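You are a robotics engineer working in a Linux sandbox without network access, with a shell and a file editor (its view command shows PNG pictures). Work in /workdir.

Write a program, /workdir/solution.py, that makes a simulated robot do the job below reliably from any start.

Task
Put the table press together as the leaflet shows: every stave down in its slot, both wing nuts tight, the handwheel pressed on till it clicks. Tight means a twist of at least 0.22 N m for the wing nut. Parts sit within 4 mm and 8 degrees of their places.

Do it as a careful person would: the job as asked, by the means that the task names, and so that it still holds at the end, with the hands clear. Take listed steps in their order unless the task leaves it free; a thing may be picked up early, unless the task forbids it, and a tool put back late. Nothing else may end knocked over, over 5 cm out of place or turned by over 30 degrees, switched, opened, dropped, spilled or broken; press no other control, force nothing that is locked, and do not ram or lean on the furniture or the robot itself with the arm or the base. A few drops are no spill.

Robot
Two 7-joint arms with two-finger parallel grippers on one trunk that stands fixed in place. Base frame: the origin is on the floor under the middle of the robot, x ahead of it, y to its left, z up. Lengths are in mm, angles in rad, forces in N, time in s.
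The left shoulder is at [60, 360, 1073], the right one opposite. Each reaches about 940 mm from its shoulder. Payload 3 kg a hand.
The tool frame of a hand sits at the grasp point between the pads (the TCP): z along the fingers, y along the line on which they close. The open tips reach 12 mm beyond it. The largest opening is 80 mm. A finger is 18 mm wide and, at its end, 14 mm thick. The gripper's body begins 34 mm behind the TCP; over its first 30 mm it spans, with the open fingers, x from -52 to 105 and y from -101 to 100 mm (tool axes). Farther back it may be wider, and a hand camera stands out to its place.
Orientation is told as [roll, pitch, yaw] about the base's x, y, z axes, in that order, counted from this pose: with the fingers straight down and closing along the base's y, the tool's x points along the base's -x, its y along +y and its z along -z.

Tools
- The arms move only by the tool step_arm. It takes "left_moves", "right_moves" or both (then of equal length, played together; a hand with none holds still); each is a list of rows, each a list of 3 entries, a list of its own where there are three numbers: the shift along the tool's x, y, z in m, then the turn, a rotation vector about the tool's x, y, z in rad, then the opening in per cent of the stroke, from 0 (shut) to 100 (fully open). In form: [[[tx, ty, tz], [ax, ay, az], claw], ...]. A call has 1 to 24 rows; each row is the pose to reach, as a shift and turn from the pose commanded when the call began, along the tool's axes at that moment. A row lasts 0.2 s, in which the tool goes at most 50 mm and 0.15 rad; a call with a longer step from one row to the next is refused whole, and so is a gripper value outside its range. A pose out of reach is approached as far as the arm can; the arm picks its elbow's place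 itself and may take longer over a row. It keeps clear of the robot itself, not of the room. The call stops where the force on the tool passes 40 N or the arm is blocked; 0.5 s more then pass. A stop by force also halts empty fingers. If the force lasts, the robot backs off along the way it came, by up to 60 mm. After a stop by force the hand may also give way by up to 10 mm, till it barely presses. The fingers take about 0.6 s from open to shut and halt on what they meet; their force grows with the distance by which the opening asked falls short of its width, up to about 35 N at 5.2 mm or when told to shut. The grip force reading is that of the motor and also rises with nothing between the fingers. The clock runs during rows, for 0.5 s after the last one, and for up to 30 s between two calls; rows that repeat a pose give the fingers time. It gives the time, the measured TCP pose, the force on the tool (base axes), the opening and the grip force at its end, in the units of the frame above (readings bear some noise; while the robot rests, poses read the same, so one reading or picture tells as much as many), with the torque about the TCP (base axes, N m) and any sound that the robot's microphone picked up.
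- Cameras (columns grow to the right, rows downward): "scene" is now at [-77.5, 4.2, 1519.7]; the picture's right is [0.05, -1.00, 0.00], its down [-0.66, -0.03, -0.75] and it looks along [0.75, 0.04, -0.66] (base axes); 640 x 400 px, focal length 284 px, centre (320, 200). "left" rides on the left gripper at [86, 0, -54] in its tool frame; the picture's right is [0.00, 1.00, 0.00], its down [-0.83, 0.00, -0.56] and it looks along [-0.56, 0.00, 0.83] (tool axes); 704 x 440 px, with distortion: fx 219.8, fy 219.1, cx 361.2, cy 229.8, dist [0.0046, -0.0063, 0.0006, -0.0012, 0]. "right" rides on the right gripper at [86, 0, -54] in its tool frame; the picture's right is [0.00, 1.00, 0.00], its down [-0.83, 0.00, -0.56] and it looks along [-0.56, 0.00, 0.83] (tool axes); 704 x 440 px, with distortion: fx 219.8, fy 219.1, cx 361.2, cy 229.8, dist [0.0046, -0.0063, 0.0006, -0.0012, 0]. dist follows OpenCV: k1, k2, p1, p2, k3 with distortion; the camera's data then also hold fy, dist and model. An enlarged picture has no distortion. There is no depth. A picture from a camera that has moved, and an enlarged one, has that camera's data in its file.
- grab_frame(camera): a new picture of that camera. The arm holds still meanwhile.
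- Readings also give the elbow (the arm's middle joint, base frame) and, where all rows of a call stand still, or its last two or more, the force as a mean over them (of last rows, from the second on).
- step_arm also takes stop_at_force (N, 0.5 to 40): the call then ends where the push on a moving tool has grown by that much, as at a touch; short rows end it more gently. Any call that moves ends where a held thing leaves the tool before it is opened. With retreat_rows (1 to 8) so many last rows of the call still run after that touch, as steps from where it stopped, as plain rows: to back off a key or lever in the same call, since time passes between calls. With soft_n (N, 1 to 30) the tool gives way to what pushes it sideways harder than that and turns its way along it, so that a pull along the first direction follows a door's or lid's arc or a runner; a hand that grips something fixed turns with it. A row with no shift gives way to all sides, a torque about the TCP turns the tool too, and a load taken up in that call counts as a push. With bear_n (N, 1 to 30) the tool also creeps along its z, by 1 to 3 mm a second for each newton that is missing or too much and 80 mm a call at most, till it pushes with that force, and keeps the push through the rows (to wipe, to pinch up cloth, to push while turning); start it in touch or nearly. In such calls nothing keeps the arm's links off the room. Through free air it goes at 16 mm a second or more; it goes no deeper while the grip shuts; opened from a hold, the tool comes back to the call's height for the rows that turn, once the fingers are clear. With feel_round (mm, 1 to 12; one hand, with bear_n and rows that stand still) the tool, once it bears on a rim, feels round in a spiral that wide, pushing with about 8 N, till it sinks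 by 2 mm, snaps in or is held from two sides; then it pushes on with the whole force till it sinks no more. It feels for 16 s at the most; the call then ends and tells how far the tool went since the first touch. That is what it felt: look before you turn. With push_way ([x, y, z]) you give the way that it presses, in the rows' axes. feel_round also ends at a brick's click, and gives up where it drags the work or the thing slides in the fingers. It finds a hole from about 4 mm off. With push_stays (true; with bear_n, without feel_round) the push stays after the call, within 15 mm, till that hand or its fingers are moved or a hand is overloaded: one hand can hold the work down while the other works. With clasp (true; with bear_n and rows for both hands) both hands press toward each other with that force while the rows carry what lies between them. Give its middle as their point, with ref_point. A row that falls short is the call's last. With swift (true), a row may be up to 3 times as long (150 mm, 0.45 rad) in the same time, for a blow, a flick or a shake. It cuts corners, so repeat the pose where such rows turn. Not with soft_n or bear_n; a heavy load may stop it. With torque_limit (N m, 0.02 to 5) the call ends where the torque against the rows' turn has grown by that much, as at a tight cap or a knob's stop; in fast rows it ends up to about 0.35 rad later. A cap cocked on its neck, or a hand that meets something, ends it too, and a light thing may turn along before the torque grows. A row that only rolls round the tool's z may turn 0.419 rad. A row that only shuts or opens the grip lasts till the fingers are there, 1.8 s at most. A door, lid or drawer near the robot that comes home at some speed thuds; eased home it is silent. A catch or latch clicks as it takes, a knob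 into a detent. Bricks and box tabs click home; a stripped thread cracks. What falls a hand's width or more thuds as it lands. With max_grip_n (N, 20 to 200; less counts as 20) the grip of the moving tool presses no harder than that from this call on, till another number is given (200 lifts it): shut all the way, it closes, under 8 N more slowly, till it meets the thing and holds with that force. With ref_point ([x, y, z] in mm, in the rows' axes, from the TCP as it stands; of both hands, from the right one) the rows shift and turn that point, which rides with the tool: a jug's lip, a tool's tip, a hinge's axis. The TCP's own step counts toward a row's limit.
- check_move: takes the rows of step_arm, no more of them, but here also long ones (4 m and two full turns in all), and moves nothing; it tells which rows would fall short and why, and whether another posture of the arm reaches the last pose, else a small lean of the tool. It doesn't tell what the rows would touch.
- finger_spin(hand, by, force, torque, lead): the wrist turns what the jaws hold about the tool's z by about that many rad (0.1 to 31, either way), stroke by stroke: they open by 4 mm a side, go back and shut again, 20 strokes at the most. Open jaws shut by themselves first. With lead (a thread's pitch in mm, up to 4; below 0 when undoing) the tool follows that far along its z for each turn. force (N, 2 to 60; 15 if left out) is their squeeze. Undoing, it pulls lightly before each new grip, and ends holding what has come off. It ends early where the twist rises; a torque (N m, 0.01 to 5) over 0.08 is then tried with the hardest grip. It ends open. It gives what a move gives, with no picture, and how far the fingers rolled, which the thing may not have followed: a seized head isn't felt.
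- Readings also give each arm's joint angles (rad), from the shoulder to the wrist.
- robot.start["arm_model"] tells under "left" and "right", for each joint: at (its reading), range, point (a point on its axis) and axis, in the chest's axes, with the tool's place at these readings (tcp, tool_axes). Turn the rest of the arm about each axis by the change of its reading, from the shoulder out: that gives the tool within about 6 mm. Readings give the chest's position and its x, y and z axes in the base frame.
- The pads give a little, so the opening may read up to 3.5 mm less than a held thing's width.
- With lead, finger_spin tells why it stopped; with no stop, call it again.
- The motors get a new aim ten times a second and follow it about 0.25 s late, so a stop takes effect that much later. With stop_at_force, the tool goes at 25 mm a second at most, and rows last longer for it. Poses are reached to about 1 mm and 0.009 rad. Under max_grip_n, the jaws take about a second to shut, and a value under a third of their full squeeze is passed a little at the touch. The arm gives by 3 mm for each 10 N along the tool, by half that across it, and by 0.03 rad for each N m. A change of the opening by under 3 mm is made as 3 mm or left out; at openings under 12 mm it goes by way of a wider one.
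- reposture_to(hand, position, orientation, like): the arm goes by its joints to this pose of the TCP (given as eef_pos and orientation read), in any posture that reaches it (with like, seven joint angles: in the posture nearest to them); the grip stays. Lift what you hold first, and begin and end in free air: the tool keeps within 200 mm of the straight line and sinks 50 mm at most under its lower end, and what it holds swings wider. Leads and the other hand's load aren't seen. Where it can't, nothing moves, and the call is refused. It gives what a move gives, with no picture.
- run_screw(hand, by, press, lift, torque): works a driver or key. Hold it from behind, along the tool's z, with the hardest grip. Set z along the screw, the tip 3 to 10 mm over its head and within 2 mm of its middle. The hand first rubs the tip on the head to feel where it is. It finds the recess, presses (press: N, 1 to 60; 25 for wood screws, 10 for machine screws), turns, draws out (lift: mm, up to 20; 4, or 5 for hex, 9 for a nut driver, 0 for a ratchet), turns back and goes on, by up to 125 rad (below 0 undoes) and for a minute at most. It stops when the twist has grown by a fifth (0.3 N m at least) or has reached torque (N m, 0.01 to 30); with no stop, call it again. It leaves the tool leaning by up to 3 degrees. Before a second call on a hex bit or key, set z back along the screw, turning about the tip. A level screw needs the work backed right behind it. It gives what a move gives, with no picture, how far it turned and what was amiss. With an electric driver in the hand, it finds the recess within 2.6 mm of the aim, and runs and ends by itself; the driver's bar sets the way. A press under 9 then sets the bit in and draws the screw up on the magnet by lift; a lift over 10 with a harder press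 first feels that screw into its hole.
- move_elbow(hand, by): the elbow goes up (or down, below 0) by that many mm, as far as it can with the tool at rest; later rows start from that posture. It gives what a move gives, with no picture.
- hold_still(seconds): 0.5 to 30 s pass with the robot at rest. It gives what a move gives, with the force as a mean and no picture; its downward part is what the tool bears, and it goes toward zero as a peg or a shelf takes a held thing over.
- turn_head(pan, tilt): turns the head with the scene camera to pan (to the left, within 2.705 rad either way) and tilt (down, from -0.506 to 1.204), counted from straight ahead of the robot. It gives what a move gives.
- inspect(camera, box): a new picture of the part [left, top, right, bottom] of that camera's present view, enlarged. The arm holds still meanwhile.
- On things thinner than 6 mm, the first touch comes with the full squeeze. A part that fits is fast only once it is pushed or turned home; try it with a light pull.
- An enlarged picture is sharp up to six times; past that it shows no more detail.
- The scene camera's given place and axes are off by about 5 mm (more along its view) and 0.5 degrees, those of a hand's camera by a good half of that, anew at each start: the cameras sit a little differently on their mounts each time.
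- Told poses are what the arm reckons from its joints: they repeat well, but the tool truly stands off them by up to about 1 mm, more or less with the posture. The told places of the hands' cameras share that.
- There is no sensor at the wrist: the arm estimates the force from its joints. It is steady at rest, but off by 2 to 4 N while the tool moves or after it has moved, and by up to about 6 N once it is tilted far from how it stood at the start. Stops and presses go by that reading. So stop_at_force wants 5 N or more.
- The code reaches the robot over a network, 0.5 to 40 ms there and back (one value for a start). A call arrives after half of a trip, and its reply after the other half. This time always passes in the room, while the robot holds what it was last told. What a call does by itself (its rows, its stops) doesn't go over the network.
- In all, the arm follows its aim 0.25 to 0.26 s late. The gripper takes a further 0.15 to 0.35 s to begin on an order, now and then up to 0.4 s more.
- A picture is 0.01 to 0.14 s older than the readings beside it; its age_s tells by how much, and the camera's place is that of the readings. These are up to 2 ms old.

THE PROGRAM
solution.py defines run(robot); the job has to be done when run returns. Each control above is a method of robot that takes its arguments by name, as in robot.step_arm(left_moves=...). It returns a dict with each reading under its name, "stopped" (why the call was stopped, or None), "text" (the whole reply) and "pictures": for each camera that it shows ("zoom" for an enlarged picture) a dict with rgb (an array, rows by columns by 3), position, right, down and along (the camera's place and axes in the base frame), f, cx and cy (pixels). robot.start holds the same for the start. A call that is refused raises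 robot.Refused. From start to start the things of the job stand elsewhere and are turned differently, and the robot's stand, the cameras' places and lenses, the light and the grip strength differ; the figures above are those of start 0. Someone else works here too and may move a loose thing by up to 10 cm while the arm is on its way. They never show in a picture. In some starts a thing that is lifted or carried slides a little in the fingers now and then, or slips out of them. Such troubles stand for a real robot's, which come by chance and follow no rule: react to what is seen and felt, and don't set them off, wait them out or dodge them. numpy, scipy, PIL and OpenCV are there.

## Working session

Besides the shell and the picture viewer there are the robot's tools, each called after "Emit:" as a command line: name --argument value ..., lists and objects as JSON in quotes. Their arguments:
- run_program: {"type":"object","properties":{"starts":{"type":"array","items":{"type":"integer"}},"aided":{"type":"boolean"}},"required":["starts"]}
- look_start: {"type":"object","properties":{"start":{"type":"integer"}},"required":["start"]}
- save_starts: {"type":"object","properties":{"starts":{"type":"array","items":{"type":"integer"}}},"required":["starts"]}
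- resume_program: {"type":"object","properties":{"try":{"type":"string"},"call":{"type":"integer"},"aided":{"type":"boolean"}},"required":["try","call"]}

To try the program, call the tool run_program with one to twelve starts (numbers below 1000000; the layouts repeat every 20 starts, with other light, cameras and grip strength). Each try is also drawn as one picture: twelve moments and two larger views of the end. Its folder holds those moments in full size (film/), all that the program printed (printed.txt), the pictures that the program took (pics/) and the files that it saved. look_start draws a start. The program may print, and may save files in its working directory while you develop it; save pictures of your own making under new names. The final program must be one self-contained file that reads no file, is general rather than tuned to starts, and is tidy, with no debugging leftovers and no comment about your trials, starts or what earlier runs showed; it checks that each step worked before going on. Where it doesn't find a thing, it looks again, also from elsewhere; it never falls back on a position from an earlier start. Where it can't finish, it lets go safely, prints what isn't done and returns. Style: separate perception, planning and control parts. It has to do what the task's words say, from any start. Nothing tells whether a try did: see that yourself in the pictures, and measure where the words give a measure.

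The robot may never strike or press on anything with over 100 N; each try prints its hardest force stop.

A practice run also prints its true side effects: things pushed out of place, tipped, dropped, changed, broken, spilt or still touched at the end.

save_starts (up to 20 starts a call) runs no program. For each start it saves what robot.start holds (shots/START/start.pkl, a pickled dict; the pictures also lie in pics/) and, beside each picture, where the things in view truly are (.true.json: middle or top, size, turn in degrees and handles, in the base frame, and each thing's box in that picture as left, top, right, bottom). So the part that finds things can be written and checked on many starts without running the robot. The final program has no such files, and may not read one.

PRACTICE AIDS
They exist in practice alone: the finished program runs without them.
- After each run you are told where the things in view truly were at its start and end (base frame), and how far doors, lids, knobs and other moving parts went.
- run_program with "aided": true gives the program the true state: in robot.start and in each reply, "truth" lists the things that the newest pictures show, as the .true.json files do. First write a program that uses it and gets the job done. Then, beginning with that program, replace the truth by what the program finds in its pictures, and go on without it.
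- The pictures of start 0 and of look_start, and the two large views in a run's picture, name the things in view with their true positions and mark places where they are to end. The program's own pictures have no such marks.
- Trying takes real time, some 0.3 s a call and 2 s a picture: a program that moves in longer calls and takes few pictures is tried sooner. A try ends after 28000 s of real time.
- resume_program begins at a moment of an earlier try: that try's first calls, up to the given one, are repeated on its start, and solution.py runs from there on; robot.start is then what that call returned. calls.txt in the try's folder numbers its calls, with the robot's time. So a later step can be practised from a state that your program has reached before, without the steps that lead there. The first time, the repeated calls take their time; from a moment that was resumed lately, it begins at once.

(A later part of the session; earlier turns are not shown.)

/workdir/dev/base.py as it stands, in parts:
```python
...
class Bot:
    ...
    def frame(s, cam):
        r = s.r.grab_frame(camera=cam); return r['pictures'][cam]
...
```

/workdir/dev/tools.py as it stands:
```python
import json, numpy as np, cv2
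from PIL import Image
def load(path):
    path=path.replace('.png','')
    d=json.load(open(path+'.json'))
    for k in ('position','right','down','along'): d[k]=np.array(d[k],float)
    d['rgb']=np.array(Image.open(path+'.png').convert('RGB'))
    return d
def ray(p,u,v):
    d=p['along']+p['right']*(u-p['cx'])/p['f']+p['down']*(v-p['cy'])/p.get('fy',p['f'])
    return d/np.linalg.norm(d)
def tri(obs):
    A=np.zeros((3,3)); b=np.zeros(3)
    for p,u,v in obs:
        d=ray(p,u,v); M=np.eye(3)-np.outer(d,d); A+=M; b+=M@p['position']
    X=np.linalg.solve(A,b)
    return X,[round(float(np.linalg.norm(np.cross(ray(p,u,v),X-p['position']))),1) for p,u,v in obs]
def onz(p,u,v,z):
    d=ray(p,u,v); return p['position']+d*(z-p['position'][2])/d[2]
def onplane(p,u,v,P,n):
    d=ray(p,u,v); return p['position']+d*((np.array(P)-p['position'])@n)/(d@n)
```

```bash
mkdir -p /workdir/src; cd /workdir/src; cat > a_geometry.py <<'EOF'
"""Put the table press together as its leaflet shows.

The file has five parts: geometry (poses and models of the parts), perception,
planning, control, and the job itself.  Lengths are in mm, angles in rad.
"""
import math
from dataclasses import dataclass, field

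import cv2
import numpy as np
from scipy.spatial.transform import Rotation

# =============================================================================
# Geometry: poses, and models of the parts
# =============================================================================

TABLE = 740.0
FINGERS_DOWN = np.diag([-1.0, 1.0, -1.0])
UP = np.array([0.0, 0.0, 1.0])
DEG = math.pi / 180


def turn(axis, angle):
    return Rotation.from_rotvec(np.eye(3)["xyz".index(axis)] * angle).as_matrix()


def pose(position=(0, 0, 0), rotation=None):
    result = np.eye(4)
    result[:3, 3] = position
    if rotation is not None:
        result[:3, :3] = rotation
    return result


def upright(x=0.0, y=0.0, z=0.0, yaw=0.0):
    return pose((x, y, z), turn("z", yaw))


def tool_pose(position, yaw, tilt=0.0):
    """A tool that closes level; with tilt > 0 its camera's side hangs low."""
    return pose(position, turn("z", yaw) @ turn("y", -tilt) @ FINGERS_DOWN)


def shifted(at, by):
    return pose(at[:3, 3] + by, at[:3, :3])


def raised(at, by):
    return shifted(at, UP * by)


def inverse(at):
    return pose(-at[:3, :3].T @ at[:3, 3], at[:3, :3].T)


def carry(at, points):
    return points @ at[:3, :3].T + at[:3, 3]


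def twisted(at, twist, pivot):
    """The pose after a shift twist[:3] and a turn twist[3:] about a point."""
    rotation = Rotation.from_rotvec(twist[3:]).as_matrix()
    return pose(pivot + twist[:3] - rotation @ pivot, rotation) @ at


def yaw_of(at):
    return math.atan2(at[1, 0], at[0, 0])


def lean_of(at):
    return math.acos(np.clip(at[2, 2], -1, 1))


def angle_between(a, b):
    return Rotation.from_matrix(a[:3, :3].T @ b[:3, :3]).magnitude()


def gap_between(a, b):
    return float(np.linalg.norm(a[:3, 3] - b[:3, 3]))


def wrap(angle, period=2 * math.pi):
    return (angle + period / 2) % period - period / 2


def unit(vectors):
    return vectors / np.maximum(np.linalg.norm(vectors, axis=-1, keepdims=True), 1e-9)


@dataclass
class Solid:
    """A box with these half sizes; or, if round, a tube along its z."""
    at: np.ndarray
    half: np.ndarray
    round: bool = False
    bore: float = 0.0

    def hides(self, points, eye, skin=0.4):
        """Which of the points (given in the owner's frame) it hides from the eye."""
        back = inverse(self.at)
        start = carry(back, points)
        way = carry(back, eye) - start + 1e-9

        def slab(k):
            ends = (np.array([[-1], [1]]) * (self.half[k] - skin) - start[:, k]) / way[:, k]
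            return ends.min(0), ends.max(0)

        def barrel(radius):
            a = (way[:, :2] ** 2).sum(1)
            b = (start[:, :2] * way[:, :2]).sum(1)
            square = b * b - a * ((start[:, :2] ** 2).sum(1) - radius ** 2)
            root = np.sqrt(np.maximum(square, 0))
            return np.where(square > 0, (-b - root) / a, 9), np.where(square > 0, (root - b) / a, -9)

        spans = [slab(2)] + ([barrel(self.half[0] - skin)] if self.round else [slab(0), slab(1)])
        enter = np.maximum(np.max([s[0] for s in spans], 0), 0)
        leave = np.minimum(np.min([s[1] for s in spans], 0), 1)
        hidden = leave > enter
        if self.bore:
            first, last = barrel(self.bore + skin)
            hidden &= (first > enter) | (last < leave)
        return hidden


class Shape:
    """What a camera sees of a part (edges, hiding solids) and what a hand can hit (balls).

    An edge point has a place, a direction and a radius: with a radius it stands
    for one side of the outline of a rod around that point.
    """

    def __init__(self, name):
        self.name = name
        self.edges = np.zeros((0, 7))
        self.solids = []
        self.balls = np.zeros((0, 4))

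    def _add_edges(self, points, directions, rod):
        directions = np.broadcast_to(directions, points.shape)
        for radius in (rod, -rod) if rod else (0.0,):
            self.edges = np.vstack([self.edges, np.c_[points, directions, np.full(len(points), radius)]])

    def _add_balls(self, points, radius):
        self.balls = np.vstack([self.balls, np.c_[points, np.full(len(points), radius)]])

    def line(self, a, b, count, rod=0.0):
        a, b = np.array(a, float), np.array(b, float)
        self._add_edges(np.linspace(a, b, count + 2)[1:-1], unit(b - a), rod)

    def outline(self, corners, count):
        for a, b in zip(corners, np.roll(corners, -1, 0)):
            self.line(a, b, count)

    def circle(self, centre, radius, count, rod=0.0):
        angles = (np.arange(count) + 0.3) * 2 * math.pi / count
        out = np.c_[np.cos(angles), np.sin(angles), 0 * angles]
        self._add_edges(centre + radius * out, np.cross(UP, out), rod)

    def block(self, centre, half, yaw=0.0, edges=0, pitch=8.0):
        at, half = upright(*centre, yaw), np.array(half, float)
        self.solids.append(Solid(at, half))
        for k in range(3 if edges else 0):
            for u, v in ((1, 1), (1, -1), (-1, 1), (-1, -1)):
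                a, b = (carry(at, np.roll([end, u, v], k) * half) for end in (1, -1))
                self.line(a, b, max(2, round(edges * math.sqrt(half[k] / half.max()))))
        if pitch:
            axes = [np.linspace(-h, h, math.ceil(2 * h / pitch) + 1) for h in half]
            grid = np.stack(np.meshgrid(*axes), -1).reshape(-1, 3)
            rim = np.isclose(np.abs(grid), half)
            self._add_balls(carry(at, grid[np.isclose(grid[:, 2], half[2]) | (rim.sum(1) > 1)]), 0.0)

    def barrel(self, x, y, radius, low, high, bore=0.0):
        half = np.array([radius, radius, (high - low) / 2])
        self.solids.append(Solid(pose((x, y, (low + high) / 2)), half, True, bore))
        if radius <= 8 and high - low > 2 * radius:
            heights = np.arange(high - radius / 2, low, -5.0)
            self._add_balls(np.c_[np.tile([x, y], (len(heights), 1)), heights], radius)
            return
        rings = [(radius, z) for z in np.arange(high, low - 1e-6, -12.0)]
        rings += [(r, high) for r in np.arange(bore, radius - 5, 14.0)]
        for r, z in rings:
            angles = np.linspace(0, 2 * math.pi, math.ceil(r * 0.7) + 1, endpoint=False)
            self._add_balls(np.c_[x + r * np.cos(angles), y + r * np.sin(angles), z + 0 * angles], 0.0)


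# Heights in the base's frame, whose origin lies on the table; its x points away from the spout.
POST_Y, POST_SHOULDER, STUD_TOP = 102.0, 184.0, 215.0
SLOT_RADIUS, RING_TOP, SLOT_FLOOR, PLATE_FLOOR = 62.5, 52.5, 34.5, 42.3
STAVE_HALF = np.array([12.5, 4.5, 50.0])
HOOP_LEDGE, BEAM_LOW, BEAM_HIGH, SPINDLE_TOP = 14.0, 26.0, 42.0, 114.0
RACK_FLOOR, RACK_TOP, RACK_PITCH = 8.0, 25.0, 46.0
PEG_TOP, WASHER_HEIGHT = 20.0, 4.0


def base_shape():
    shape = Shape("base")
    for k in range(12):
        at = upright(z=RING_TOP, yaw=k * 30 * DEG)
        shape.outline(carry(at, np.array([[57.55, -13, 0], [57.55, 13, 0], [67.45, 13, 0], [67.45, -13, 0]])), 3)
        for r in (54.55, 70.75):
            shape.line(carry(at, np.array([r, -0.268 * r, 0])), carry(at, np.array([r, 0.268 * r, 0])), 4)
        shape.block(carry(at, np.array([62.65, 0, -9])), (8.1, 17, 9), k * 30 * DEG, pitch=18)
    for radius in (88.9, 84.85):
        shape.circle((0, 0, 49.6), radius, 48)
    shape.barrel(0, 0, 88.9, 28, 49.6, bore=84.85)
    shape.block((-103, 0, 37), (17, 11, 6))
    for y in (-POST_Y, POST_Y):
        shape.circle((0, y, 49.6), 14, 16)
        shape.barrel(0, y, 14, 0, 49.6)
        shape.line((0, y, 50), (0, y, POST_SHOULDER), 12, rod=8)
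        shape.circle((0, y, POST_SHOULDER), 8, 12)
        shape.barrel(0, y, 8, 40, POST_SHOULDER)
        shape.line((0, y, POST_SHOULDER), (0, y, STUD_TOP - 1), 6, rod=3.9)
        shape.circle((0, y, STUD_TOP), 3, 10)
        shape.barrel(0, y, 4, POST_SHOULDER, STUD_TOP - 1)
    return shape


def stave_shape():
    shape = Shape("stave")
    shape.block((0, 0, 50), STAVE_HALF - 0.3, edges=10, pitch=0)
    shape.block((0, 0, 50), STAVE_HALF, pitch=9)
    shape.solids.pop()
    return shape


def rack_shape():
    shape = Shape("rack")
    shape.block((0, 0, RACK_TOP / 2), (66.6, 95, RACK_TOP / 2), edges=14, pitch=20)
    return shape


def plate_shape():
    shape = Shape("strainer plate")
    shape.circle((0, 0, 10), 53.2, 56)
    shape.circle((0, 0, 10), 9, 14)
    shape.circle((0, 0, 26), 9, 14)
    shape.circle((0, 0, 28), 7, 12)
    shape.line((0, 0, 10), (0, 0, 26), 5, rod=9)
    shape.barrel(0, 0, 53.2, 0, 10)
    shape.barrel(0, 0, 9, 10, 26)
    return shape


def hoop_shape():
    shape = Shape("hoop")
    for radius, z in ((75.2, 31), (75.2, 0), (60.3, 17)):
        shape.circle((0, 0, z), radius, 56)
    shape.barrel(0, 0, 75.2, 0, 31, bore=73.5)
    shape.barrel(0, 0, 74, HOOP_LEDGE, 17, bore=60.3)
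    return shape


def head_shape():
    shape = Shape("press head")
    shape.block((0, 0, (BEAM_LOW + BEAM_HIGH) / 2), (14, 117.9, (BEAM_HIGH - BEAM_LOW) / 2), edges=20)
    for y in (-POST_Y, POST_Y):
        shape.circle((0, y, BEAM_HIGH), 4.6, 12)
    shape.circle((0, 0, 10), 52, 32)
    shape.barrel(0, 0, 52, 0, 10)
    shape.circle((0, 0, 56), 15, 16)
    shape.barrel(0, 0, 15, BEAM_HIGH, 56)
    shape.barrel(0, 0, 6.5, 56, 100)
    shape.line((0, 0, 100), (0, 0, 113), 5, rod=5)
    shape.circle((0, 0, SPINDLE_TOP), 3.8, 8)
    shape.barrel(0, 0, 5, 100, SPINDLE_TOP - 1)
    return shape


def board_shape():
    shape = Shape("board")
    shape.block((0, 0, 6), (64.7, 61.5, 6), edges=14, pitch=20)
    return shape


def washer_shape():
    shape = Shape("washer")
    for radius, z, count in ((13, WASHER_HEIGHT, 32), (13, 0, 32), (5.1, WASHER_HEIGHT, 16)):
        shape.circle((0, 0, z), radius, count)
    shape.barrel(0, 0, 13, 0, WASHER_HEIGHT, bore=4.5)
    return shape


def nut_shape():
    """The wings lie along x."""
    shape = Shape("wing nut")
    for radius, z, count in ((9, 12, 20), (9, 0, 20), (5.1, 12, 16)):
        shape.circle((0, 0, z), radius, count)
    shape.line((0, 0, 0), (0, 0, 12), 4, rod=9)
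    shape.barrel(0, 0, 9, 0, 12)
    wing = np.array([[9, 2.9], [16.8, 6.2], [23.1, 14.6], [21.3, 22.6], [14.8, 22.6], [9, 13]])
    for side in (-1, 1):
        for y in (-1.7, 1.7):
            corners = np.c_[side * wing[:, 0], np.full(len(wing), y), wing[:, 1]]
            for a, b in zip(corners, corners[1:]):
                shape.line(a, b, 3)
        shape.block((side * 14, 0, 11), (5, 1.7, 4), pitch=0)
        shape.block((side * 18, 0, 17.5), (3.5, 1.7, 5), pitch=5)
    return shape


def wheel_shape():
    shape = Shape("handwheel")
    shape.circle((0, 0, 6.2), 40, 40, rod=4.8)
    shape.barrel(0, 0, 43, 3, 9.5, bore=37)
    shape.circle((0, 0, 30), 10.9, 16)
    shape.line((0, 0, 12), (0, 0, 28), 6, rod=13.1)
    shape.barrel(0, 0, 13, 0, 28)
    for k in range(6):
        at = upright(z=6.8, yaw=k * 60 * DEG)
        shape.line(carry(at, np.array([15, 0, 0])), carry(at, np.array([34, 0, 0])), 3, rod=2.8)
    return shape


BASE, STAVE, RACK, PLATE, HOOP = base_shape(), stave_shape(), rack_shape(), plate_shape(), hoop_shape()
HEAD, BOARD, WASHER, NUT, WHEEL = head_shape(), board_shape(), washer_shape(), nut_shape(), wheel_shape()

RACK_PLACES = [upright(RACK_PITCH * i, RACK_PITCH * j, RACK_FLOOR)
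               for i in (-1, 0, 1) for j in (-1.5, -0.5, 0.5, 1.5)]
WASHER_PEGS = [upright(-35, y, PEG_TOP) for y in (32, -32)]
NUT_PEGS = [upright(35, y, PEG_TOP, 90 * DEG) for y in (32, -32)]


def slot_place(bearing):
    """A stave's pose in the slot at this bearing (degrees, 0 is opposite the spout)."""
    return upright(yaw=bearing * DEG) @ upright(SLOT_RADIUS, 0, SLOT_FLOOR, 90 * DEG)


@dataclass(eq=False)
class Thing:
    shape: Shape
    at: np.ndarray
    fitted: bool = False

    @property
    def place(self):
        return self.at[:3, 3]

    def balls(self):
        return np.c_[carry(self.at, self.shape.balls[:, :3]), self.shape.balls[:, 3]]


def finger_boxes(opening):
    """Both fingers as boxes (low corner, high corner) in the tool's frame."""
    boxes = []
    for x, inner, outer, back, front in ((9, 0, 14, -8, 12), (9.5, 6, 21, -16, -8), (10.5, 13, 25, -34, -16)):
        near, far = opening / 2 + inner, opening / 2 + outer
        boxes += [((-x, near, back), (x, far, front)), ((-x, -far, back), (x, -near, front))]
    return np.array(boxes, float)


HAND_BOXES = np.array([
    ((-20, -102, -52), (20, 102, -34)),         # the gripper's body, in three tiers
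    ((-25, -104, -72), (25, 104, -52)),
    ((-32, -104, -102), (32, 104, -72)),
    ((-52, -17, -82), (-19, 17, -40)),          # the box on its back
    ((20, -6, -100), (80, 6, -66)),             # the camera's stalk
    ((76, -13, -84), (107, 13, -48)),           # the camera
    ((-40, -105, -148), (40, 105, -102)),       # cable and handle
    ((-45, -45, -255), (45, 45, -102)),         # the last link
], float)
EOF
cat > /tmp/feas.py <<'EOF'
import sys,json,glob; sys.path.insert(0,'/workdir/src')
from a_geometry import *
SH={'left':np.array([60,360,1073.]),'right':np.array([60,-360,1073.])}
def wrist(side,tools):
    p=tools[:,:3,3]; z=tools[:,:3,2]; f=p-207*z
    e=SH[side]-f; u=unit(e-(e*z).sum(1,keepdims=True)*z); W=f+88*u
    return W,u,719.3-np.linalg.norm(W-SH[side],axis=1)
def boxd(P,boxes):
    c=boxes.mean(1); h=(boxes[:,1]-boxes[:,0])/2
    q=np.abs(P[:,None]-c)-h
    return (np.linalg.norm(np.maximum(q,0),axis=2)+np.minimum(q.max(2),0)).min(1)
def clear(side,T,balls,opening):
    b=balls[np.linalg.norm(balls[:,:3]-T[:3,3],axis=1)<330]
    P=carry(inverse(T),b[:,:3])
    boxes=np.vstack([HAND_BOXES,finger_boxes(opening)])
    d=(boxd(P,boxes)-b[:,3]).min()
    W,u,_=wrist(side,T[None]); a=np.cross(T[:3,2],u[0])
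    for k in (-70,0,70): d=min(d,(np.linalg.norm(b[:,:3]-(W[0]+k*a),axis=1)-52-b[:,3]).min())
    cs=np.array([[bx[i,0],bx[j,1],bx[k,2]] for bx in boxes for i in (0,1) for j in (0,1) for k in (0,1)])
    return min(d,carry(T,cs)[:,2].min()-TABLE)
bases={0:(789.5,50.4),1:(786,44),2:(810,38),4:(786,106),5:(828,-6),6:(798,-108),8:(820,-58),12:(800,-2),16:(800,-104),13:(780,-56)}
if __name__=='__main__':
  for s,(bx,by) in bases.items():
    B=Thing(BASE,upright(bx+2,by,TABLE)); print('--',s,bx,by)
    for side in SH:
        best=[]
        for yaw in range(-180,180,10):
            for t in range(-60,61,5):
                T=tool_pose(B.place+[0,0,PLATE_FLOOR+11+12*math.cos(t*DEG)+9*abs(math.sin(t*DEG))],yaw*DEG,t*DEG)
                m=wrist(side,T[None])[2][0]
                if m>6: best.append((round(clear(side,T,B.balls(),26),1),yaw,t,round(m)))
        print('plate',side,[tuple(map(float,b)) for b in sorted(best)[::-1][:3]])
    for br in (60,30,0,-30,-60,-90,90,120,150,180,-150,-120):
        at=B.at@slot_place(br); out=''
        for kind in ('face','edge'):
            nb=[Thing(STAVE,B.at@slot_place(br+d)).balls() for d in ((-60,-30,30,60) if kind=='face' else (-60,60))]
            balls=np.vstack([B.balls()]+nb)
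            for side in SH:
                best=[]
                for yaw in ((0,180) if kind=='face' else (90,-90)):
                    for t in range(-60,61,5):
                        T=at@tool_pose((0,0,94),yaw*DEG,t*DEG); m=wrist(side,T[None])[2][0]
                        if m>6: best.append((min(round(clear(side,T,balls,17 if kind=='face' else 33),1),5),-abs(t),t,round(m)))
                b=max(best) if best else None
                out+=f' {kind}-{side[0]}: '+(f'c{b[0]:5.1f} t{b[2]:3d} m{b[3]:3d}' if b else ' '*16)
        print(f'{br:5d}',out)
EOF
time python3 /tmp/feas.py
```

```text
-- 0 789.5 50.4
plate left [(25.6, 120.0, -5.0, 24.0), (25.6, 60.0, 5.0, 12.0), (25.6, -60.0, 5.0, 24.0)]
plate right [(5.2, -180.0, -50.0, 59.0), (2.6, 60.0, 15.0, 7.0), (2.6, -120.0, -15.0, 7.0)]
   60  face-l: c  5.0 t  5 m 20 face-r:                  edge-l: c  5.0 t 15 m 12 edge-r: c  3.9 t 40 m  9
   30  face-l: c  5.0 t-15 m 12 face-r:                  edge-l: c-10.7 t 40 m 44 edge-r: c-10.7 t 40 m 11
    0  face-l:                  face-r:                  edge-l: c -5.8 t 20 m 15 edge-r: c-10.0 t 40 m  9
  -30  face-l:                  face-r: c-14.2 t 30 m  9 edge-l: c-10.7 t 40 m 55 edge-r: c-24.7 t 60 m  7
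  -60  face-l: c-16.8 t 30 m 12 face-r: c -8.3 t 15 m 15 edge-l: c  5.0 t 20 m 15 edge-r:                 
  -90  face-l: c  0.3 t 50 m 92 face-r: c  0.3 t 50 m103 edge-l: c  5.0 t 30 m 26 edge-r: c-11.6 t 10 m 12
   90  face-l: c  0.3 t 50 m143 face-r: c  0.3 t 50 m 37 edge-l: c -2.2 t 20 m  9 edge-r:                 
  120  face-l: c  5.0 t  0 m 62 face-r: c  5.0 t 15 m 17 edge-l: c  5.0 t 15 m 18 edge-r:                 
  150  face-l: c  5.0 t  0 m 75 face-r: c  5.0 t  5 m 14 edge-l: c  5.0 t 35 m170 edge-r: c  5.0 t 35 m 42
  180  face-l: c  5.0 t  0 m 70 face-r: c  5.0 t  0 m 22 edge-l: c  5.0 t  0 m 70 edge-r: c  5.0 t  0 m 22
 -150  face-l: c  5.0 t  0 m 49 face-r: c  5.0 t  0 m 31 edge-l: c  5.0 t 35 m102 edge-r: c  5.0 t 35 m128
 -120  face-l: c  5.0 t  0 m 18 face-r: c  5.0 t  0 m 22 edge-l: c  5.0 t 15 m 14 edge-r: c -3.4 t  5 m  6
-- 1 786 44
plate left [(25.6, 120.0, -5.0, 25.0), (25.6, 60.0, 5.0, 13.0), (25.6, -60.0, 5.0, 25.0)]
plate right [(6.1, 70.0, 15.0, 8.0), (6.1, -110.0, -15.0, 8.0), (5.2, -180.0, -50.0, 65.0)]
   60  face-l: c  5.0 t  5 m 22 face-r:                  edge-l: c  5.0 t 15 m 13 edge-r: c  5.0 t 35 m  8
   30  face-l: c  5.0 t-15 m 13 face-r:                  edge-l: c-10.7 t 40 m 44 edge-r: c-10.7 t 40 m 17
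    0  face-l:                  face-r:                  edge-l: c -5.8 t 20 m 16 edge-r: c-10.0 t 35 m  8
  -30  face-l:                  face-r: c-14.2 t 30 m 15 edge-l: c-10.7 t 40 m 56 edge-r: c-20.7 t 50 m  9
  -60  face-l: c-16.8 t 30 m 12 face-r: c -8.3 t 15 m 21 edge-l: c  5.0 t 20 m 16 edge-r:                 
  -90  face-l: c  0.3 t 50 m 92 face-r: c  0.3 t 50 m109 edge-l: c  5.0 t 30 m 27 edge-r: c-10.0 t  5 m 11
   90  face-l: c  0.3 t 50 m144 face-r: c  0.3 t 50 m 44 edge-l: c -2.2 t 20 m  9 edge-r: c -7.2 t 50 m  7
  120  face-l: c  5.0 t  0 m 63 face-r: c  5.0 t-10 m  8 edge-l: c  5.0 t 15 m 19 edge-r:                 
  150  face-l: c  5.0 t  0 m 76 face-r: c  5.0 t  5 m 21 edge-l: c  5.0 t 35 m171 edge-r: c  5.0 t 35 m 48
  180  face-l: c  5.0 t  0 m 71 face-r: c  5.0 t  0 m 29 edge-l: c  5.0 t  0 m 71 edge-r: c  5.0 t  0 m 29
 -150  face-l: c  5.0 t  0 m 49 face-r: c  5.0 t  0 m 37 edge-l: c  5.0 t 35 m101 edge-r: c  5.0 t 35 m134
 -120  face-l: c  5.0 t  0 m 18 face-r: c  5.0 t  0 m 28 edge-l: c  5.0 t 15 m 15 edge-r: c -3.4 t  5 m 12
-- 2 810 38
plate left [(13.9, 110.0, -10.0, 9.0), (13.9, -70.0, 10.0, 9.0), (13.8, 120.0, -10.0, 13.0)]
plate right [(5.2, -180.0, -50.0, 48.0), (2.0, -180.0, -45.0, 45.0), (0.9, -180.0, -55.0, 50.0)]
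   60  face-l: c -0.3 t 10 m 13 face-r:                  edge-l:                  edge-r: c  1.0 t 50 m  7
   30  face-l: c -4.2 t-25 m 10 face-r:                  edge-l: c-10.7 t 40 m 20 edge-r: c-20.7 t 50 m  7
    0  face-l:                  face-r:                  edge-l: c-10.0 t 30 m 14 edge-r: c-10.0 t 50 m  8
  -30  face-l:                  face-r: c-20.2 t-60 m 27 edge-l: c-10.7 t 40 m 32 edge-r:                 
  -60  face-l: c-17.3 t 55 m  9 face-r: c-14.8 t 20 m 16 edge-l: c  5.0 t 30 m 12 edge-r:                 
  -90  face-l: c  0.3 t 50 m 68 face-r: c  0.3 t 50 m 91 edge-l: c  5.0 t 35 m  6 edge-r: c-15.8 t 55 m 30
   90  face-l: c  0.3 t 50 m120 face-r: c  0.3 t 50 m 28 edge-l: c-10.0 t  0 m 12 edge-r:                 
  120  face-l: c  5.0 t  0 m 38 face-r: c  5.0 t 15 m  6 edge-l: c  3.0 t 10 m  9 edge-r:                 
  150  face-l: c  5.0 t  0 m 51 face-r: c  5.0 t 10 m 18 edge-l: c  5.0 t 35 m147 edge-r: c  5.0 t 35 m 34
  180  face-l: c  5.0 t  0 m 46 face-r: c  5.0 t  0 m 11 edge-l: c  5.0 t  0 m 46 edge-r: c  5.0 t  0 m 11
 -150  face-l: c  5.0 t  0 m 25 face-r: c  5.0 t  0 m 19 edge-l: c  5.0 t 35 m 78 edge-r: c  5.0 t 35 m116
 -120  face-l: c  5.0 t -5 m 12 face-r: c  5.0 t  0 m  9 edge-l:                  edge-r: c-10.2 t  0 m  9
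-- 4 786 106
plate left [(27.3, 120.0, 0.0, 34.0), (27.3, 60.0, 0.0, 34.0), (27.3, -60.0, 0.0, 34.0)]
plate right [(5.2, -180.0, -50.0, 32.0), (2.0, -180.0, -45.0, 29.0), (0.9, -180.0, -55.0, 34.0)]
   60  face-l: c  5.0 t  0 m 22 face-r:                  edge-l: c  5.0 t 15 m 34 edge-r:                 
   30  face-l: c  5.0 t -5 m  7 face-r:                  edge-l: c-10.7 t 40 m 69 edge-r:                 
    0  face-l: c-24.4 t 45 m  6 face-r:                  edge-l: c  5.0 t 10 m 10 edge-r:                 
  -30  face-l:                  face-r: c-20.2 t-60 m 22 edge-l: c-10.7 t 40 m 78 edge-r:                 
  -60  face-l: c -0.3 t 10 m  9 face-r: c-14.8 t 20 m  8 edge-l: c  5.0 t 15 m 27 edge-r:                 
  -90  face-l: c  0.3 t 50 m120 face-r: c  0.3 t 50 m 79 edge-l: c  5.0 t 30 m 47 edge-r: c-15.8 t 55 m 33
   90  face-l: c  0.3 t 50 m163 face-r: c  0.3 t 50 m  6 edge-l: c  5.0 t 30 m 20 edge-r:                 
  120  face-l: c  5.0 t  0 m 82 face-r: c  5.0 t 25 m 14 edge-l: c  5.0 t 15 m 41 edge-r:                 
  150  face-l: c  5.0 t  0 m 98 face-r: c  5.0 t 15 m 16 edge-l: c  5.0 t 35 m192 edge-r: c  5.0 t 35 m  7
  180  face-l: c  5.0 t  0 m 95 face-r: c  5.0 t 10 m 14 edge-l: c  5.0 t  0 m 95 edge-r: c  5.0 t  5 m  9
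 -150  face-l: c  5.0 t  0 m 76 face-r: c  5.0 t -5 m  6 edge-l: c  5.0 t 35 m134 edge-r: c  5.0 t 35 m102
 -120  face-l: c  5.0 t  0 m 45 face-r: c  5.0 t -5 m  7 edge-l: c  5.0 t 15 m 38 edge-r: c-12.1 t 60 m106
-- 5 828 -6
plate left [(5.2, -180.0, -50.0, 48.0), (2.0, -180.0, -45.0, 45.0), (0.9, -180.0, -55.0, 50.0)]
plate right [(5.2, -180.0, -50.0, 53.0), (2.0, -180.0, -45.0, 50.0), (0.9, -180.0, -55.0, 55.0)]
   60  face-l: c-14.8 t 20 m 11 face-r:                  edge-l:                  edge-r: c  1.0 t 50 m 10
   30  face-l: c-20.2 t 60 m 20 face-r:                  edge-l:                  edge-r: c-16.2 t 45 m  8
    0  face-l:                  face-r:                  edge-l: c-10.0 t 50 m  6 edge-r: c-10.0 t 45 m  7
  -30  face-l:                  face-r: c-20.2 t-60 m 24 edge-l: c-24.7 t 55 m  7 edge-r:                 
  -60  face-l:                  face-r: c-14.8 t 20 m 15 edge-l: c -2.1 t 55 m  8 edge-r:                 
  -90  face-l: c  0.3 t 50 m 31 face-r: c  0.3 t 50 m 92 edge-l:                  edge-r: c-15.8 t 55 m 21
   90  face-l: c  0.3 t 50 m 88 face-r: c  0.3 t 50 m 37 edge-l: c-15.8 t 55 m 19 edge-r:                 
  120  face-l: c  5.0 t -5 m 16 face-r: c  5.0 t 15 m 13 edge-l: c-12.1 t 60 m107 edge-r:                 
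  150  face-l: c  5.0 t  0 m 17 face-r: c  5.0 t  5 m  9 edge-l: c  5.0 t 35 m113 edge-r: c  5.0 t 35 m 45
  180  face-l: c  5.0 t  0 m 11 face-r: c  5.0 t  0 m 16 edge-l: c  5.0 t  0 m 11 edge-r: c  5.0 t  0 m 16
 -150  face-l: c  5.0 t 10 m 18 face-r: c  5.0 t  0 m 22 edge-l: c  5.0 t 35 m 39 edge-r: c  5.0 t 35 m118
 -120  face-l: c  5.0 t 15 m  7 face-r: c  5.0 t  0 m 10 edge-l:                  edge-r: c-10.2 t  0 m 10
-- 6 798 -108
plate left [(5.2, -180.0, -50.0, 21.0), (2.0, -180.0, -45.0, 18.0), (0.9, -180.0, -55.0, 24.0)]
plate right [(27.3, 120.0, 0.0, 23.0), (27.3, 60.0, 0.0, 23.0), (27.3, -60.0, 0.0, 23.0)]
   60  face-l: c-16.8 t 30 m 20 face-r: c -8.3 t 15 m  8 edge-l:                  edge-r: c  5.0 t 15 m 17
   30  face-l: c-20.3 t 60 m 10 face-r:                  edge-l:                  edge-r: c-10.7 t 40 m 67
    0  face-l:                  face-r:                  edge-l:                  edge-r: c  1.2 t 15 m 14
  -30  face-l:                  face-r: c  5.0 t-10 m  8 edge-l:                  edge-r: c-10.7 t 40 m 59
  -60  face-l:                  face-r: c  5.0 t  0 m 11 edge-l:                  edge-r: c  5.0 t 15 m 24
  -90  face-l:                  face-r: c  0.3 t 50 m152 edge-l:                  edge-r: c  5.0 t 30 m 10
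   90  face-l: c  0.3 t 50 m 68 face-r: c  0.3 t 50 m110 edge-l: c-15.8 t 55 m 21 edge-r: c  5.0 t 30 m 36
  120  face-l: c  5.0 t 15 m 11 face-r: c  5.0 t  0 m 35 edge-l: c-12.1 t 60 m 95 edge-r: c  5.0 t 15 m 27
  150  face-l:                  face-r: c  5.0 t  0 m 65 edge-l: c  5.0 t 35 m 91 edge-r: c  5.0 t 35 m125
  180  face-l: c  5.0 t 15 m 12 face-r: c  5.0 t  0 m 84 edge-l: c  5.0 t 10 m 12 edge-r: c  5.0 t  0 m 84
 -150  face-l: c  5.0 t 20 m 18 face-r: c  5.0 t  0 m 87 edge-l:                  edge-r: c  5.0 t 35 m181
 -120  face-l: c  5.0 t 30 m 15 face-r: c  5.0 t  0 m 71 edge-l:                  edge-r: c  5.0 t 15 m 30
-- 8 820 -58
plate left [(5.2, -180.0, -50.0, 30.0), (2.0, -180.0, -45.0, 27.0), (0.9, -180.0, -55.0, 32.0)]
plate right [(13.9, 70.0, 10.0, 7.0), (13.9, -110.0, -10.0, 7.0), (13.8, 60.0, 10.0, 11.0)]
   60  face-l: c-16.8 t 30 m 22 face-r: c-17.3 t 55 m 11 edge-l:                  edge-r: c  5.0 t 30 m 10
   30  face-l: c-20.2 t 60 m 10 face-r:                  edge-l:                  edge-r: c-10.7 t 40 m 30
    0  face-l:                  face-r:                  edge-l:                  edge-r: c-10.0 t 30 m 13
  -30  face-l:                  face-r: c-14.2 t 30 m 14 edge-l:                  edge-r: c-10.7 t 40 m 20
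  -60  face-l:                  face-r: c -0.3 t 10 m 10 edge-l:                  edge-r:                 
  -90  face-l: c  0.3 t 50 m  9 face-r: c  0.3 t 50 m118 edge-l:                  edge-r: c-10.0 t  0 m  9
   90  face-l: c  0.3 t 50 m 73 face-r: c  0.3 t 50 m 69 edge-l: c-15.8 t 55 m 15 edge-r: c  3.9 t 40 m  7
  120  face-l: c  5.0 t-10 m 10 face-r: c  5.0 t -5 m 12 edge-l: c-12.1 t 60 m 96 edge-r:                 
  150  face-l:                  face-r: c  5.0 t  0 m 25 edge-l: c  5.0 t 35 m 98 edge-r: c  5.0 t 35 m 81
  180  face-l: c  5.0 t 10 m 10 face-r: c  5.0 t  0 m 45 edge-l: c  5.0 t  5 m  8 edge-r: c  5.0 t  0 m 45
 -150  face-l: c  5.0 t 15 m 13 face-r: c  5.0 t  0 m 49 edge-l: c  5.0 t 35 m 13 edge-r: c  5.0 t 35 m145
 -120  face-l: c  5.0 t 25 m 14 face-r: c  5.0 t  0 m 36 edge-l:                  edge-r: c  3.0 t 10 m  7
-- 12 800 -2
plate left [(13.8, 120.0, -10.0, 6.0), (13.8, -60.0, 10.0, 6.0), (9.1, 130.0, -10.0, 9.0)]
plate right [(13.8, 60.0, 10.0, 8.0), (13.8, -120.0, -10.0, 8.0), (9.1, 50.0, 10.0, 11.0)]
   60  face-l: c -0.3 t 10 m  9 face-r:                  edge-l:                  edge-r: c  5.0 t 30 m  7
   30  face-l: c -4.2 t-25 m  7 face-r:                  edge-l: c-10.7 t 40 m 11 edge-r: c-10.7 t 40 m 26
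    0  face-l:                  face-r:                  edge-l: c-10.0 t 30 m  6 edge-r: c-10.0 t 30 m  8
  -30  face-l:                  face-r: c -4.2 t-25 m  8 edge-l: c-10.7 t 40 m 24 edge-r: c-10.7 t 40 m 13
  -60  face-l:                  face-r: c -0.3 t 10 m 11 edge-l: c  5.0 t 35 m 14 edge-r:                 
  -90  face-l: c  0.3 t 50 m 56 face-r: c  0.3 t 50 m116 edge-l: c  2.8 t 45 m  8 edge-r: c-10.0 t  0 m  9
   90  face-l: c  0.3 t 50 m115 face-r: c  0.3 t 50 m 58 edge-l: c-10.0 t  0 m  7 edge-r: c  3.9 t 40 m  6
  120  face-l: c  5.0 t  0 m 33 face-r: c  5.0 t-10 m 20 edge-l: c -3.4 t  5 m 18 edge-r:                 
  150  face-l: c  5.0 t  0 m 44 face-r: c  5.0 t  0 m 17 edge-l: c  5.0 t 35 m140 edge-r: c  5.0 t 35 m 66
  180  face-l: c  5.0 t  0 m 37 face-r: c  5.0 t  0 m 39 edge-l: c  5.0 t  0 m 37 edge-r: c  5.0 t  0 m 39
 -150  face-l: c  5.0 t  0 m 15 face-r: c  5.0 t  0 m 46 edge-l: c  5.0 t 35 m 63 edge-r: c  5.0 t 35 m142
 -120  face-l: c  5.0 t-10 m 18 face-r: c  5.0 t  0 m 34 edge-l:                  edge-r: c -3.4 t  5 m 20
-- 16 800 -104
plate left [(5.2, -180.0, -50.0, 22.0), (2.0, -180.0, -45.0, 19.0), (0.9, -180.0, -55.0, 25.0)]
plate right [(27.3, 120.0, 0.0, 20.0), (27.3, 60.0, 0.0, 20.0), (27.3, -60.0, 0.0, 20.0)]
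   60  face-l: c-16.8 t 30 m 20 face-r: c-14.8 t 20 m 14 edge-l:                  edge-r: c  5.0 t 15 m 14
   30  face-l: c-20.3 t 60 m 10 face-r:                  edge-l:                  edge-r: c-10.7 t 40 m 64
    0  face-l:                  face-r:                  edge-l:                  edge-r: c  1.2 t 15 m 11
  -30  face-l:                  face-r: c  5.0 t-15 m 16 edge-l:                  edge-r: c-10.7 t 40 m 56
  -60  face-l:                  face-r: c  5.0 t  0 m  8 edge-l:                  edge-r: c  5.0 t 15 m 20
  -90  face-l:                  face-r: c  0.3 t 50 m149 edge-l:                  edge-r: c  5.0 t 30 m  6
   90  face-l: c  0.3 t 50 m 68 face-r: c  0.3 t 50 m107 edge-l: c-15.8 t 55 m 20 edge-r: c  5.0 t 30 m 33
  120  face-l: c  5.0 t 15 m 12 face-r: c  5.0 t  0 m 32 edge-l: c-12.1 t 60 m 95 edge-r: c  5.0 t 15 m 24
  150  face-l:                  face-r: c  5.0 t  0 m 62 edge-l: c  5.0 t 35 m 92 edge-r: c  5.0 t 35 m121
  180  face-l: c  5.0 t 15 m 12 face-r: c  5.0 t  0 m 81 edge-l: c  5.0 t 10 m 13 edge-r: c  5.0 t  0 m 81
 -150  face-l: c  5.0 t 20 m 19 face-r: c  5.0 t  0 m 84 edge-l: c  5.0 t 55 m  6 edge-r: c  5.0 t 35 m178
 -120  face-l: c  5.0 t 30 m 16 face-r: c  5.0 t  0 m 68 edge-l:                  edge-r: c  5.0 t 15 m 27
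-- 13 780 -56
plate left [(6.1, 110.0, -15.0, 8.0), (6.1, -70.0, 15.0, 8.0), (5.2, -180.0, -50.0, 64.0)]
plate right [(25.6, 120.0, -5.0, 23.0), (25.6, 60.0, 5.0, 35.0), (25.6, 60.0, -5.0, 7.0)]
   60  face-l: c -8.3 t 15 m 22 face-r: c-14.8 t 20 m 10 edge-l:                  edge-r: c  5.0 t 15 m 15
   30  face-l: c-14.2 t 30 m 15 face-r:                  edge-l: c-20.7 t 50 m  8 edge-r: c-10.7 t 40 m 66
    0  face-l:                  face-r:                  edge-l: c-10.0 t 35 m  7 edge-r: c  1.2 t 15 m 13
  -30  face-l:                  face-r: c  5.0 t-10 m 11 edge-l: c-10.7 t 40 m 16 edge-r: c-10.7 t 40 m 55
  -60  face-l:                  face-r: c  5.0 t  0 m 14 edge-l: c  5.0 t 35 m  7 edge-r: c  5.0 t 15 m 23
  -90  face-l: c  0.3 t 50 m 42 face-r: c  0.3 t 50 m154 edge-l: c -7.2 t 50 m  7 edge-r: c  3.5 t 25 m 12
   90  face-l: c  0.3 t 50 m109 face-r: c  0.3 t 50 m103 edge-l: c-10.0 t  5 m 11 edge-r: c  5.0 t 30 m 36
  120  face-l: c  5.0 t  0 m 27 face-r: c  5.0 t  0 m 29 edge-l: c -3.4 t  5 m 12 edge-r: c  5.0 t 15 m 25
  150  face-l: c  5.0 t  0 m 37 face-r: c  5.0 t  0 m 60 edge-l: c  5.0 t 35 m133 edge-r: c  5.0 t 35 m113
  180  face-l: c  5.0 t  0 m 28 face-r: c  5.0 t  0 m 81 edge-l: c  5.0 t  0 m 28 edge-r: c  5.0 t  0 m 81
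 -150  face-l: c  5.0 t  5 m 19 face-r: c  5.0 t  0 m 86 edge-l: c  5.0 t 35 m 45 edge-r: c  5.0 t 35 m181
 -120  face-l: c  5.0 t-10 m  6 face-r: c  5.0 t  0 m 73 edge-l:                  edge-r: c  5.0 t 15 m 29
real	0m18.115s
user	0m16.698s
sys	0m1.467s
```

```bash
cd /workdir; cat > /tmp/t.py <<'EOF'
import sys; sys.path.insert(0,'/workdir/dev')
from tools import *
import glob
np.set_printoptions(precision=2,suppress=True,linewidth=200)
def samp(p,P):
    d=np.array(P,float)-p['position']; z=d@p['along']
    u=p['cx']+p['f']*(d@p['right'])/z; v=p['cy']+p['f']*(d@p['down'])/z
    return cv2.remap(p['rgb'],(u-.5).astype('f4')[None],(v-.5).astype('f4')[None],1)[0].astype(float)
def ft(c):
    l=np.log(c+4); return np.stack([l[...,1],l[...,0]-l[...,1],l[...,2]-l[...,1]],-1)
for s in range(20):
    p=load(f'shots/{s}/pics/000_scene'); T={}
    for f in glob.glob(f'shots/{s}/pics/*.true.json'):
        for t in json.load(open(f))['things']: T.setdefault(t['name'],[]).append(t)
    X,Y=np.meshgrid(np.arange(600,950,10),np.arange(-500,500,10)); tb=np.median(ft(samp(p,np.c_[X.ravel(),Y.ravel(),X.ravel()*0+740])),0)
    a=np.arange(24)*np.pi/12; ring=lambda c,r,z: np.c_[c[0]+r*np.cos(a),c[1]+r*np.sin(a),z+0*a]
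    m=lambda P: np.median(ft(samp(p,P)),0)-tb
    h=T['press head'][0]; d=np.array([np.cos(np.radians(h['yaw'])),np.sin(np.radians(h['yaw'])),0])
    w=T['washer'][0]; e=np.array([np.cos(np.radians(w['yaw'])),np.sin(np.radians(w['yaw'])),0]); n=np.array([-e[1],e[0],0])
    bc=np.array(w['centre'])+32*e+35*n
    print(s,tb,'plate',m(ring(T['strainer plate'][0]['centre'],30,750)),'hoop',m(ring(T['hoop'][0]['centre'],72,755)),'beam',m([np.array(h['centre'])+d*k-[0,0,18] for k in(-80,-60,-40,40,60,80)]),'stave',m([t['centre'] for t in T['stave']]),'board',m(ring(bc,15,752)))
EOF
python3 /tmp/t.py
```

```text
0 [ 4.84  0.2  -0.29] plate [-0.31 -0.01  0.07] hoop [-1.95  0.16 -0.2 ] beam [ 0.02 -0.04  0.16] stave [-0.97  0.34 -0.41] board [-0.15  0.16 -0.28]
1 [ 4.91  0.12 -0.2 ] plate [-0.23 -0.    0.06] hoop [-1.63  0.08 -0.02] beam [-1.03  0.93  0.01] stave [-0.59  0.29 -0.29] board [-0.11  0.15 -0.28]
2 [ 4.83  0.14 -0.27] plate [-0.21 -0.03  0.1 ] hoop [-1.05  0.03  0.02] beam [-1.24  0.77 -0.13] stave [-0.76  0.23 -0.22] board [-0.12  0.13 -0.18]
3 [ 4.82  0.12 -0.21] plate [-0.26 -0.02  0.11] hoop [-0.68 -0.    0.02] beam [-0.84  0.64 -0.08] stave [-0.13  0.12 -0.11] board [-0.17  0.17 -0.27]
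4 [ 4.77  0.13 -0.28] plate [-0.29 -0.    0.06] hoop [-1.58  0.03 -0.  ] beam [-1.22  1.03 -0.07] stave [-0.75  0.22 -0.19] board [-0.15  0.16 -0.3 ]
5 [ 4.72  0.17 -0.24] plate [-0.37 -0.    0.07] hoop [-1.61  0.19 -0.18] beam [-1.14  0.88 -0.06] stave [-0.7   0.28 -0.31] board [ 0.09  0.08 -0.08]
6 [ 4.88  0.08 -0.16] plate [-0.29 -0.01  0.04] hoop [-1.54  0.12 -0.02] beam [-1.1   0.97 -0.02] stave [-0.83  0.31 -0.34] board [-0.17  0.15 -0.31]
7 [ 4.78  0.1  -0.22] plate [-0.2  -0.04  0.11] hoop [-1.57  0.03 -0.02] beam [-1.07  0.95  0.02] stave [-0.42  0.14 -0.1 ] board [-0.14  0.15 -0.27]
8 [ 4.96  0.05 -0.14] plate [-0.25 -0.01  0.05] hoop [-0.29 -0.01  0.01] beam [-1.35  0.79 -0.1 ] stave [-0.87  0.28 -0.32] board [-0.2   0.16 -0.28]
9 [ 4.98  0.09 -0.18] plate [-0.17 -0.    0.09] hoop [-1.75  0.01  0.04] beam [-1.19  1.03 -0.07] stave [-0.17  0.14 -0.13] board [-0.18  0.17 -0.29]
10 [ 4.73  0.08 -0.25] plate [-0.07 -0.04  0.11] hoop [-0.03 -0.02  0.03] beam [0.08 0.1  0.04] stave [-0.82  0.29 -0.39] board [-0.21  0.16 -0.3 ]
11 [ 4.82  0.07 -0.23] plate [-0.23 -0.02  0.1 ] hoop [-1.76  0.06 -0.11] beam [-1.16  0.99 -0.08] stave [-0.79  0.27 -0.32] board [-0.19  0.16 -0.28]
12 [ 4.98  0.11 -0.22] plate [-0.19 -0.02  0.07] hoop [-1.56  0.03 -0.05] beam [-0.67  0.53  0.08] stave [-0.86  0.28 -0.39] board [-0.2   0.16 -0.29]
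13 [ 4.71  0.11 -0.22] plate [-0.24 -0.02  0.1 ] hoop [-1.82  0.06 -0.  ] beam [-1.18  0.97 -0.04] stave [-0.62  0.26 -0.32] board [-0.22  0.17 -0.29]
14 [ 4.8   0.06 -0.19] plate [-0.2  -0.02  0.07] hoop [-1.81 -0.    0.  ] beam [-1.23  0.96 -0.09] stave [-0.88  0.3  -0.36] board [-0.23  0.17 -0.32]
15 [ 4.88  0.11 -0.25] plate [-0.22 -0.02  0.1 ] hoop [-1.86  0.06 -0.04] beam [ 0.06 -0.04  0.15] stave [-0.72  0.26 -0.34] board [-0.11  0.16 -0.28]
16 [ 4.91  0.08 -0.18] plate [-0.29 -0.01  0.07] hoop [-0.71  0.02  0.01] beam [-1.19  0.87 -0.08] stave [-0.96  0.29 -0.38] board [-0.23  0.16 -0.26]
17 [ 4.96  0.12 -0.25] plate [-0.28 -0.    0.07] hoop [-1.46  0.05 -0.08] beam [-0.11 -0.03  0.15] stave [-0.83  0.29 -0.33] board [-0.11  0.15 -0.29]
18 [ 4.78  0.13 -0.16] plate [-0.2  -0.02  0.07] hoop [-0.97  0.    0.04] beam [-0.27  0.17  0.04] stave [-0.13  0.08 -0.1 ] board [-0.24  0.16 -0.28]
19 [ 4.86  0.1  -0.2 ] plate [-0.19 -0.02  0.09] hoop [-1.87  0.09 -0.09] beam [-1.06  0.94 -0.05] stave [-0.87  0.3  -0.39] board [-0.15  0.16 -0.28]
```

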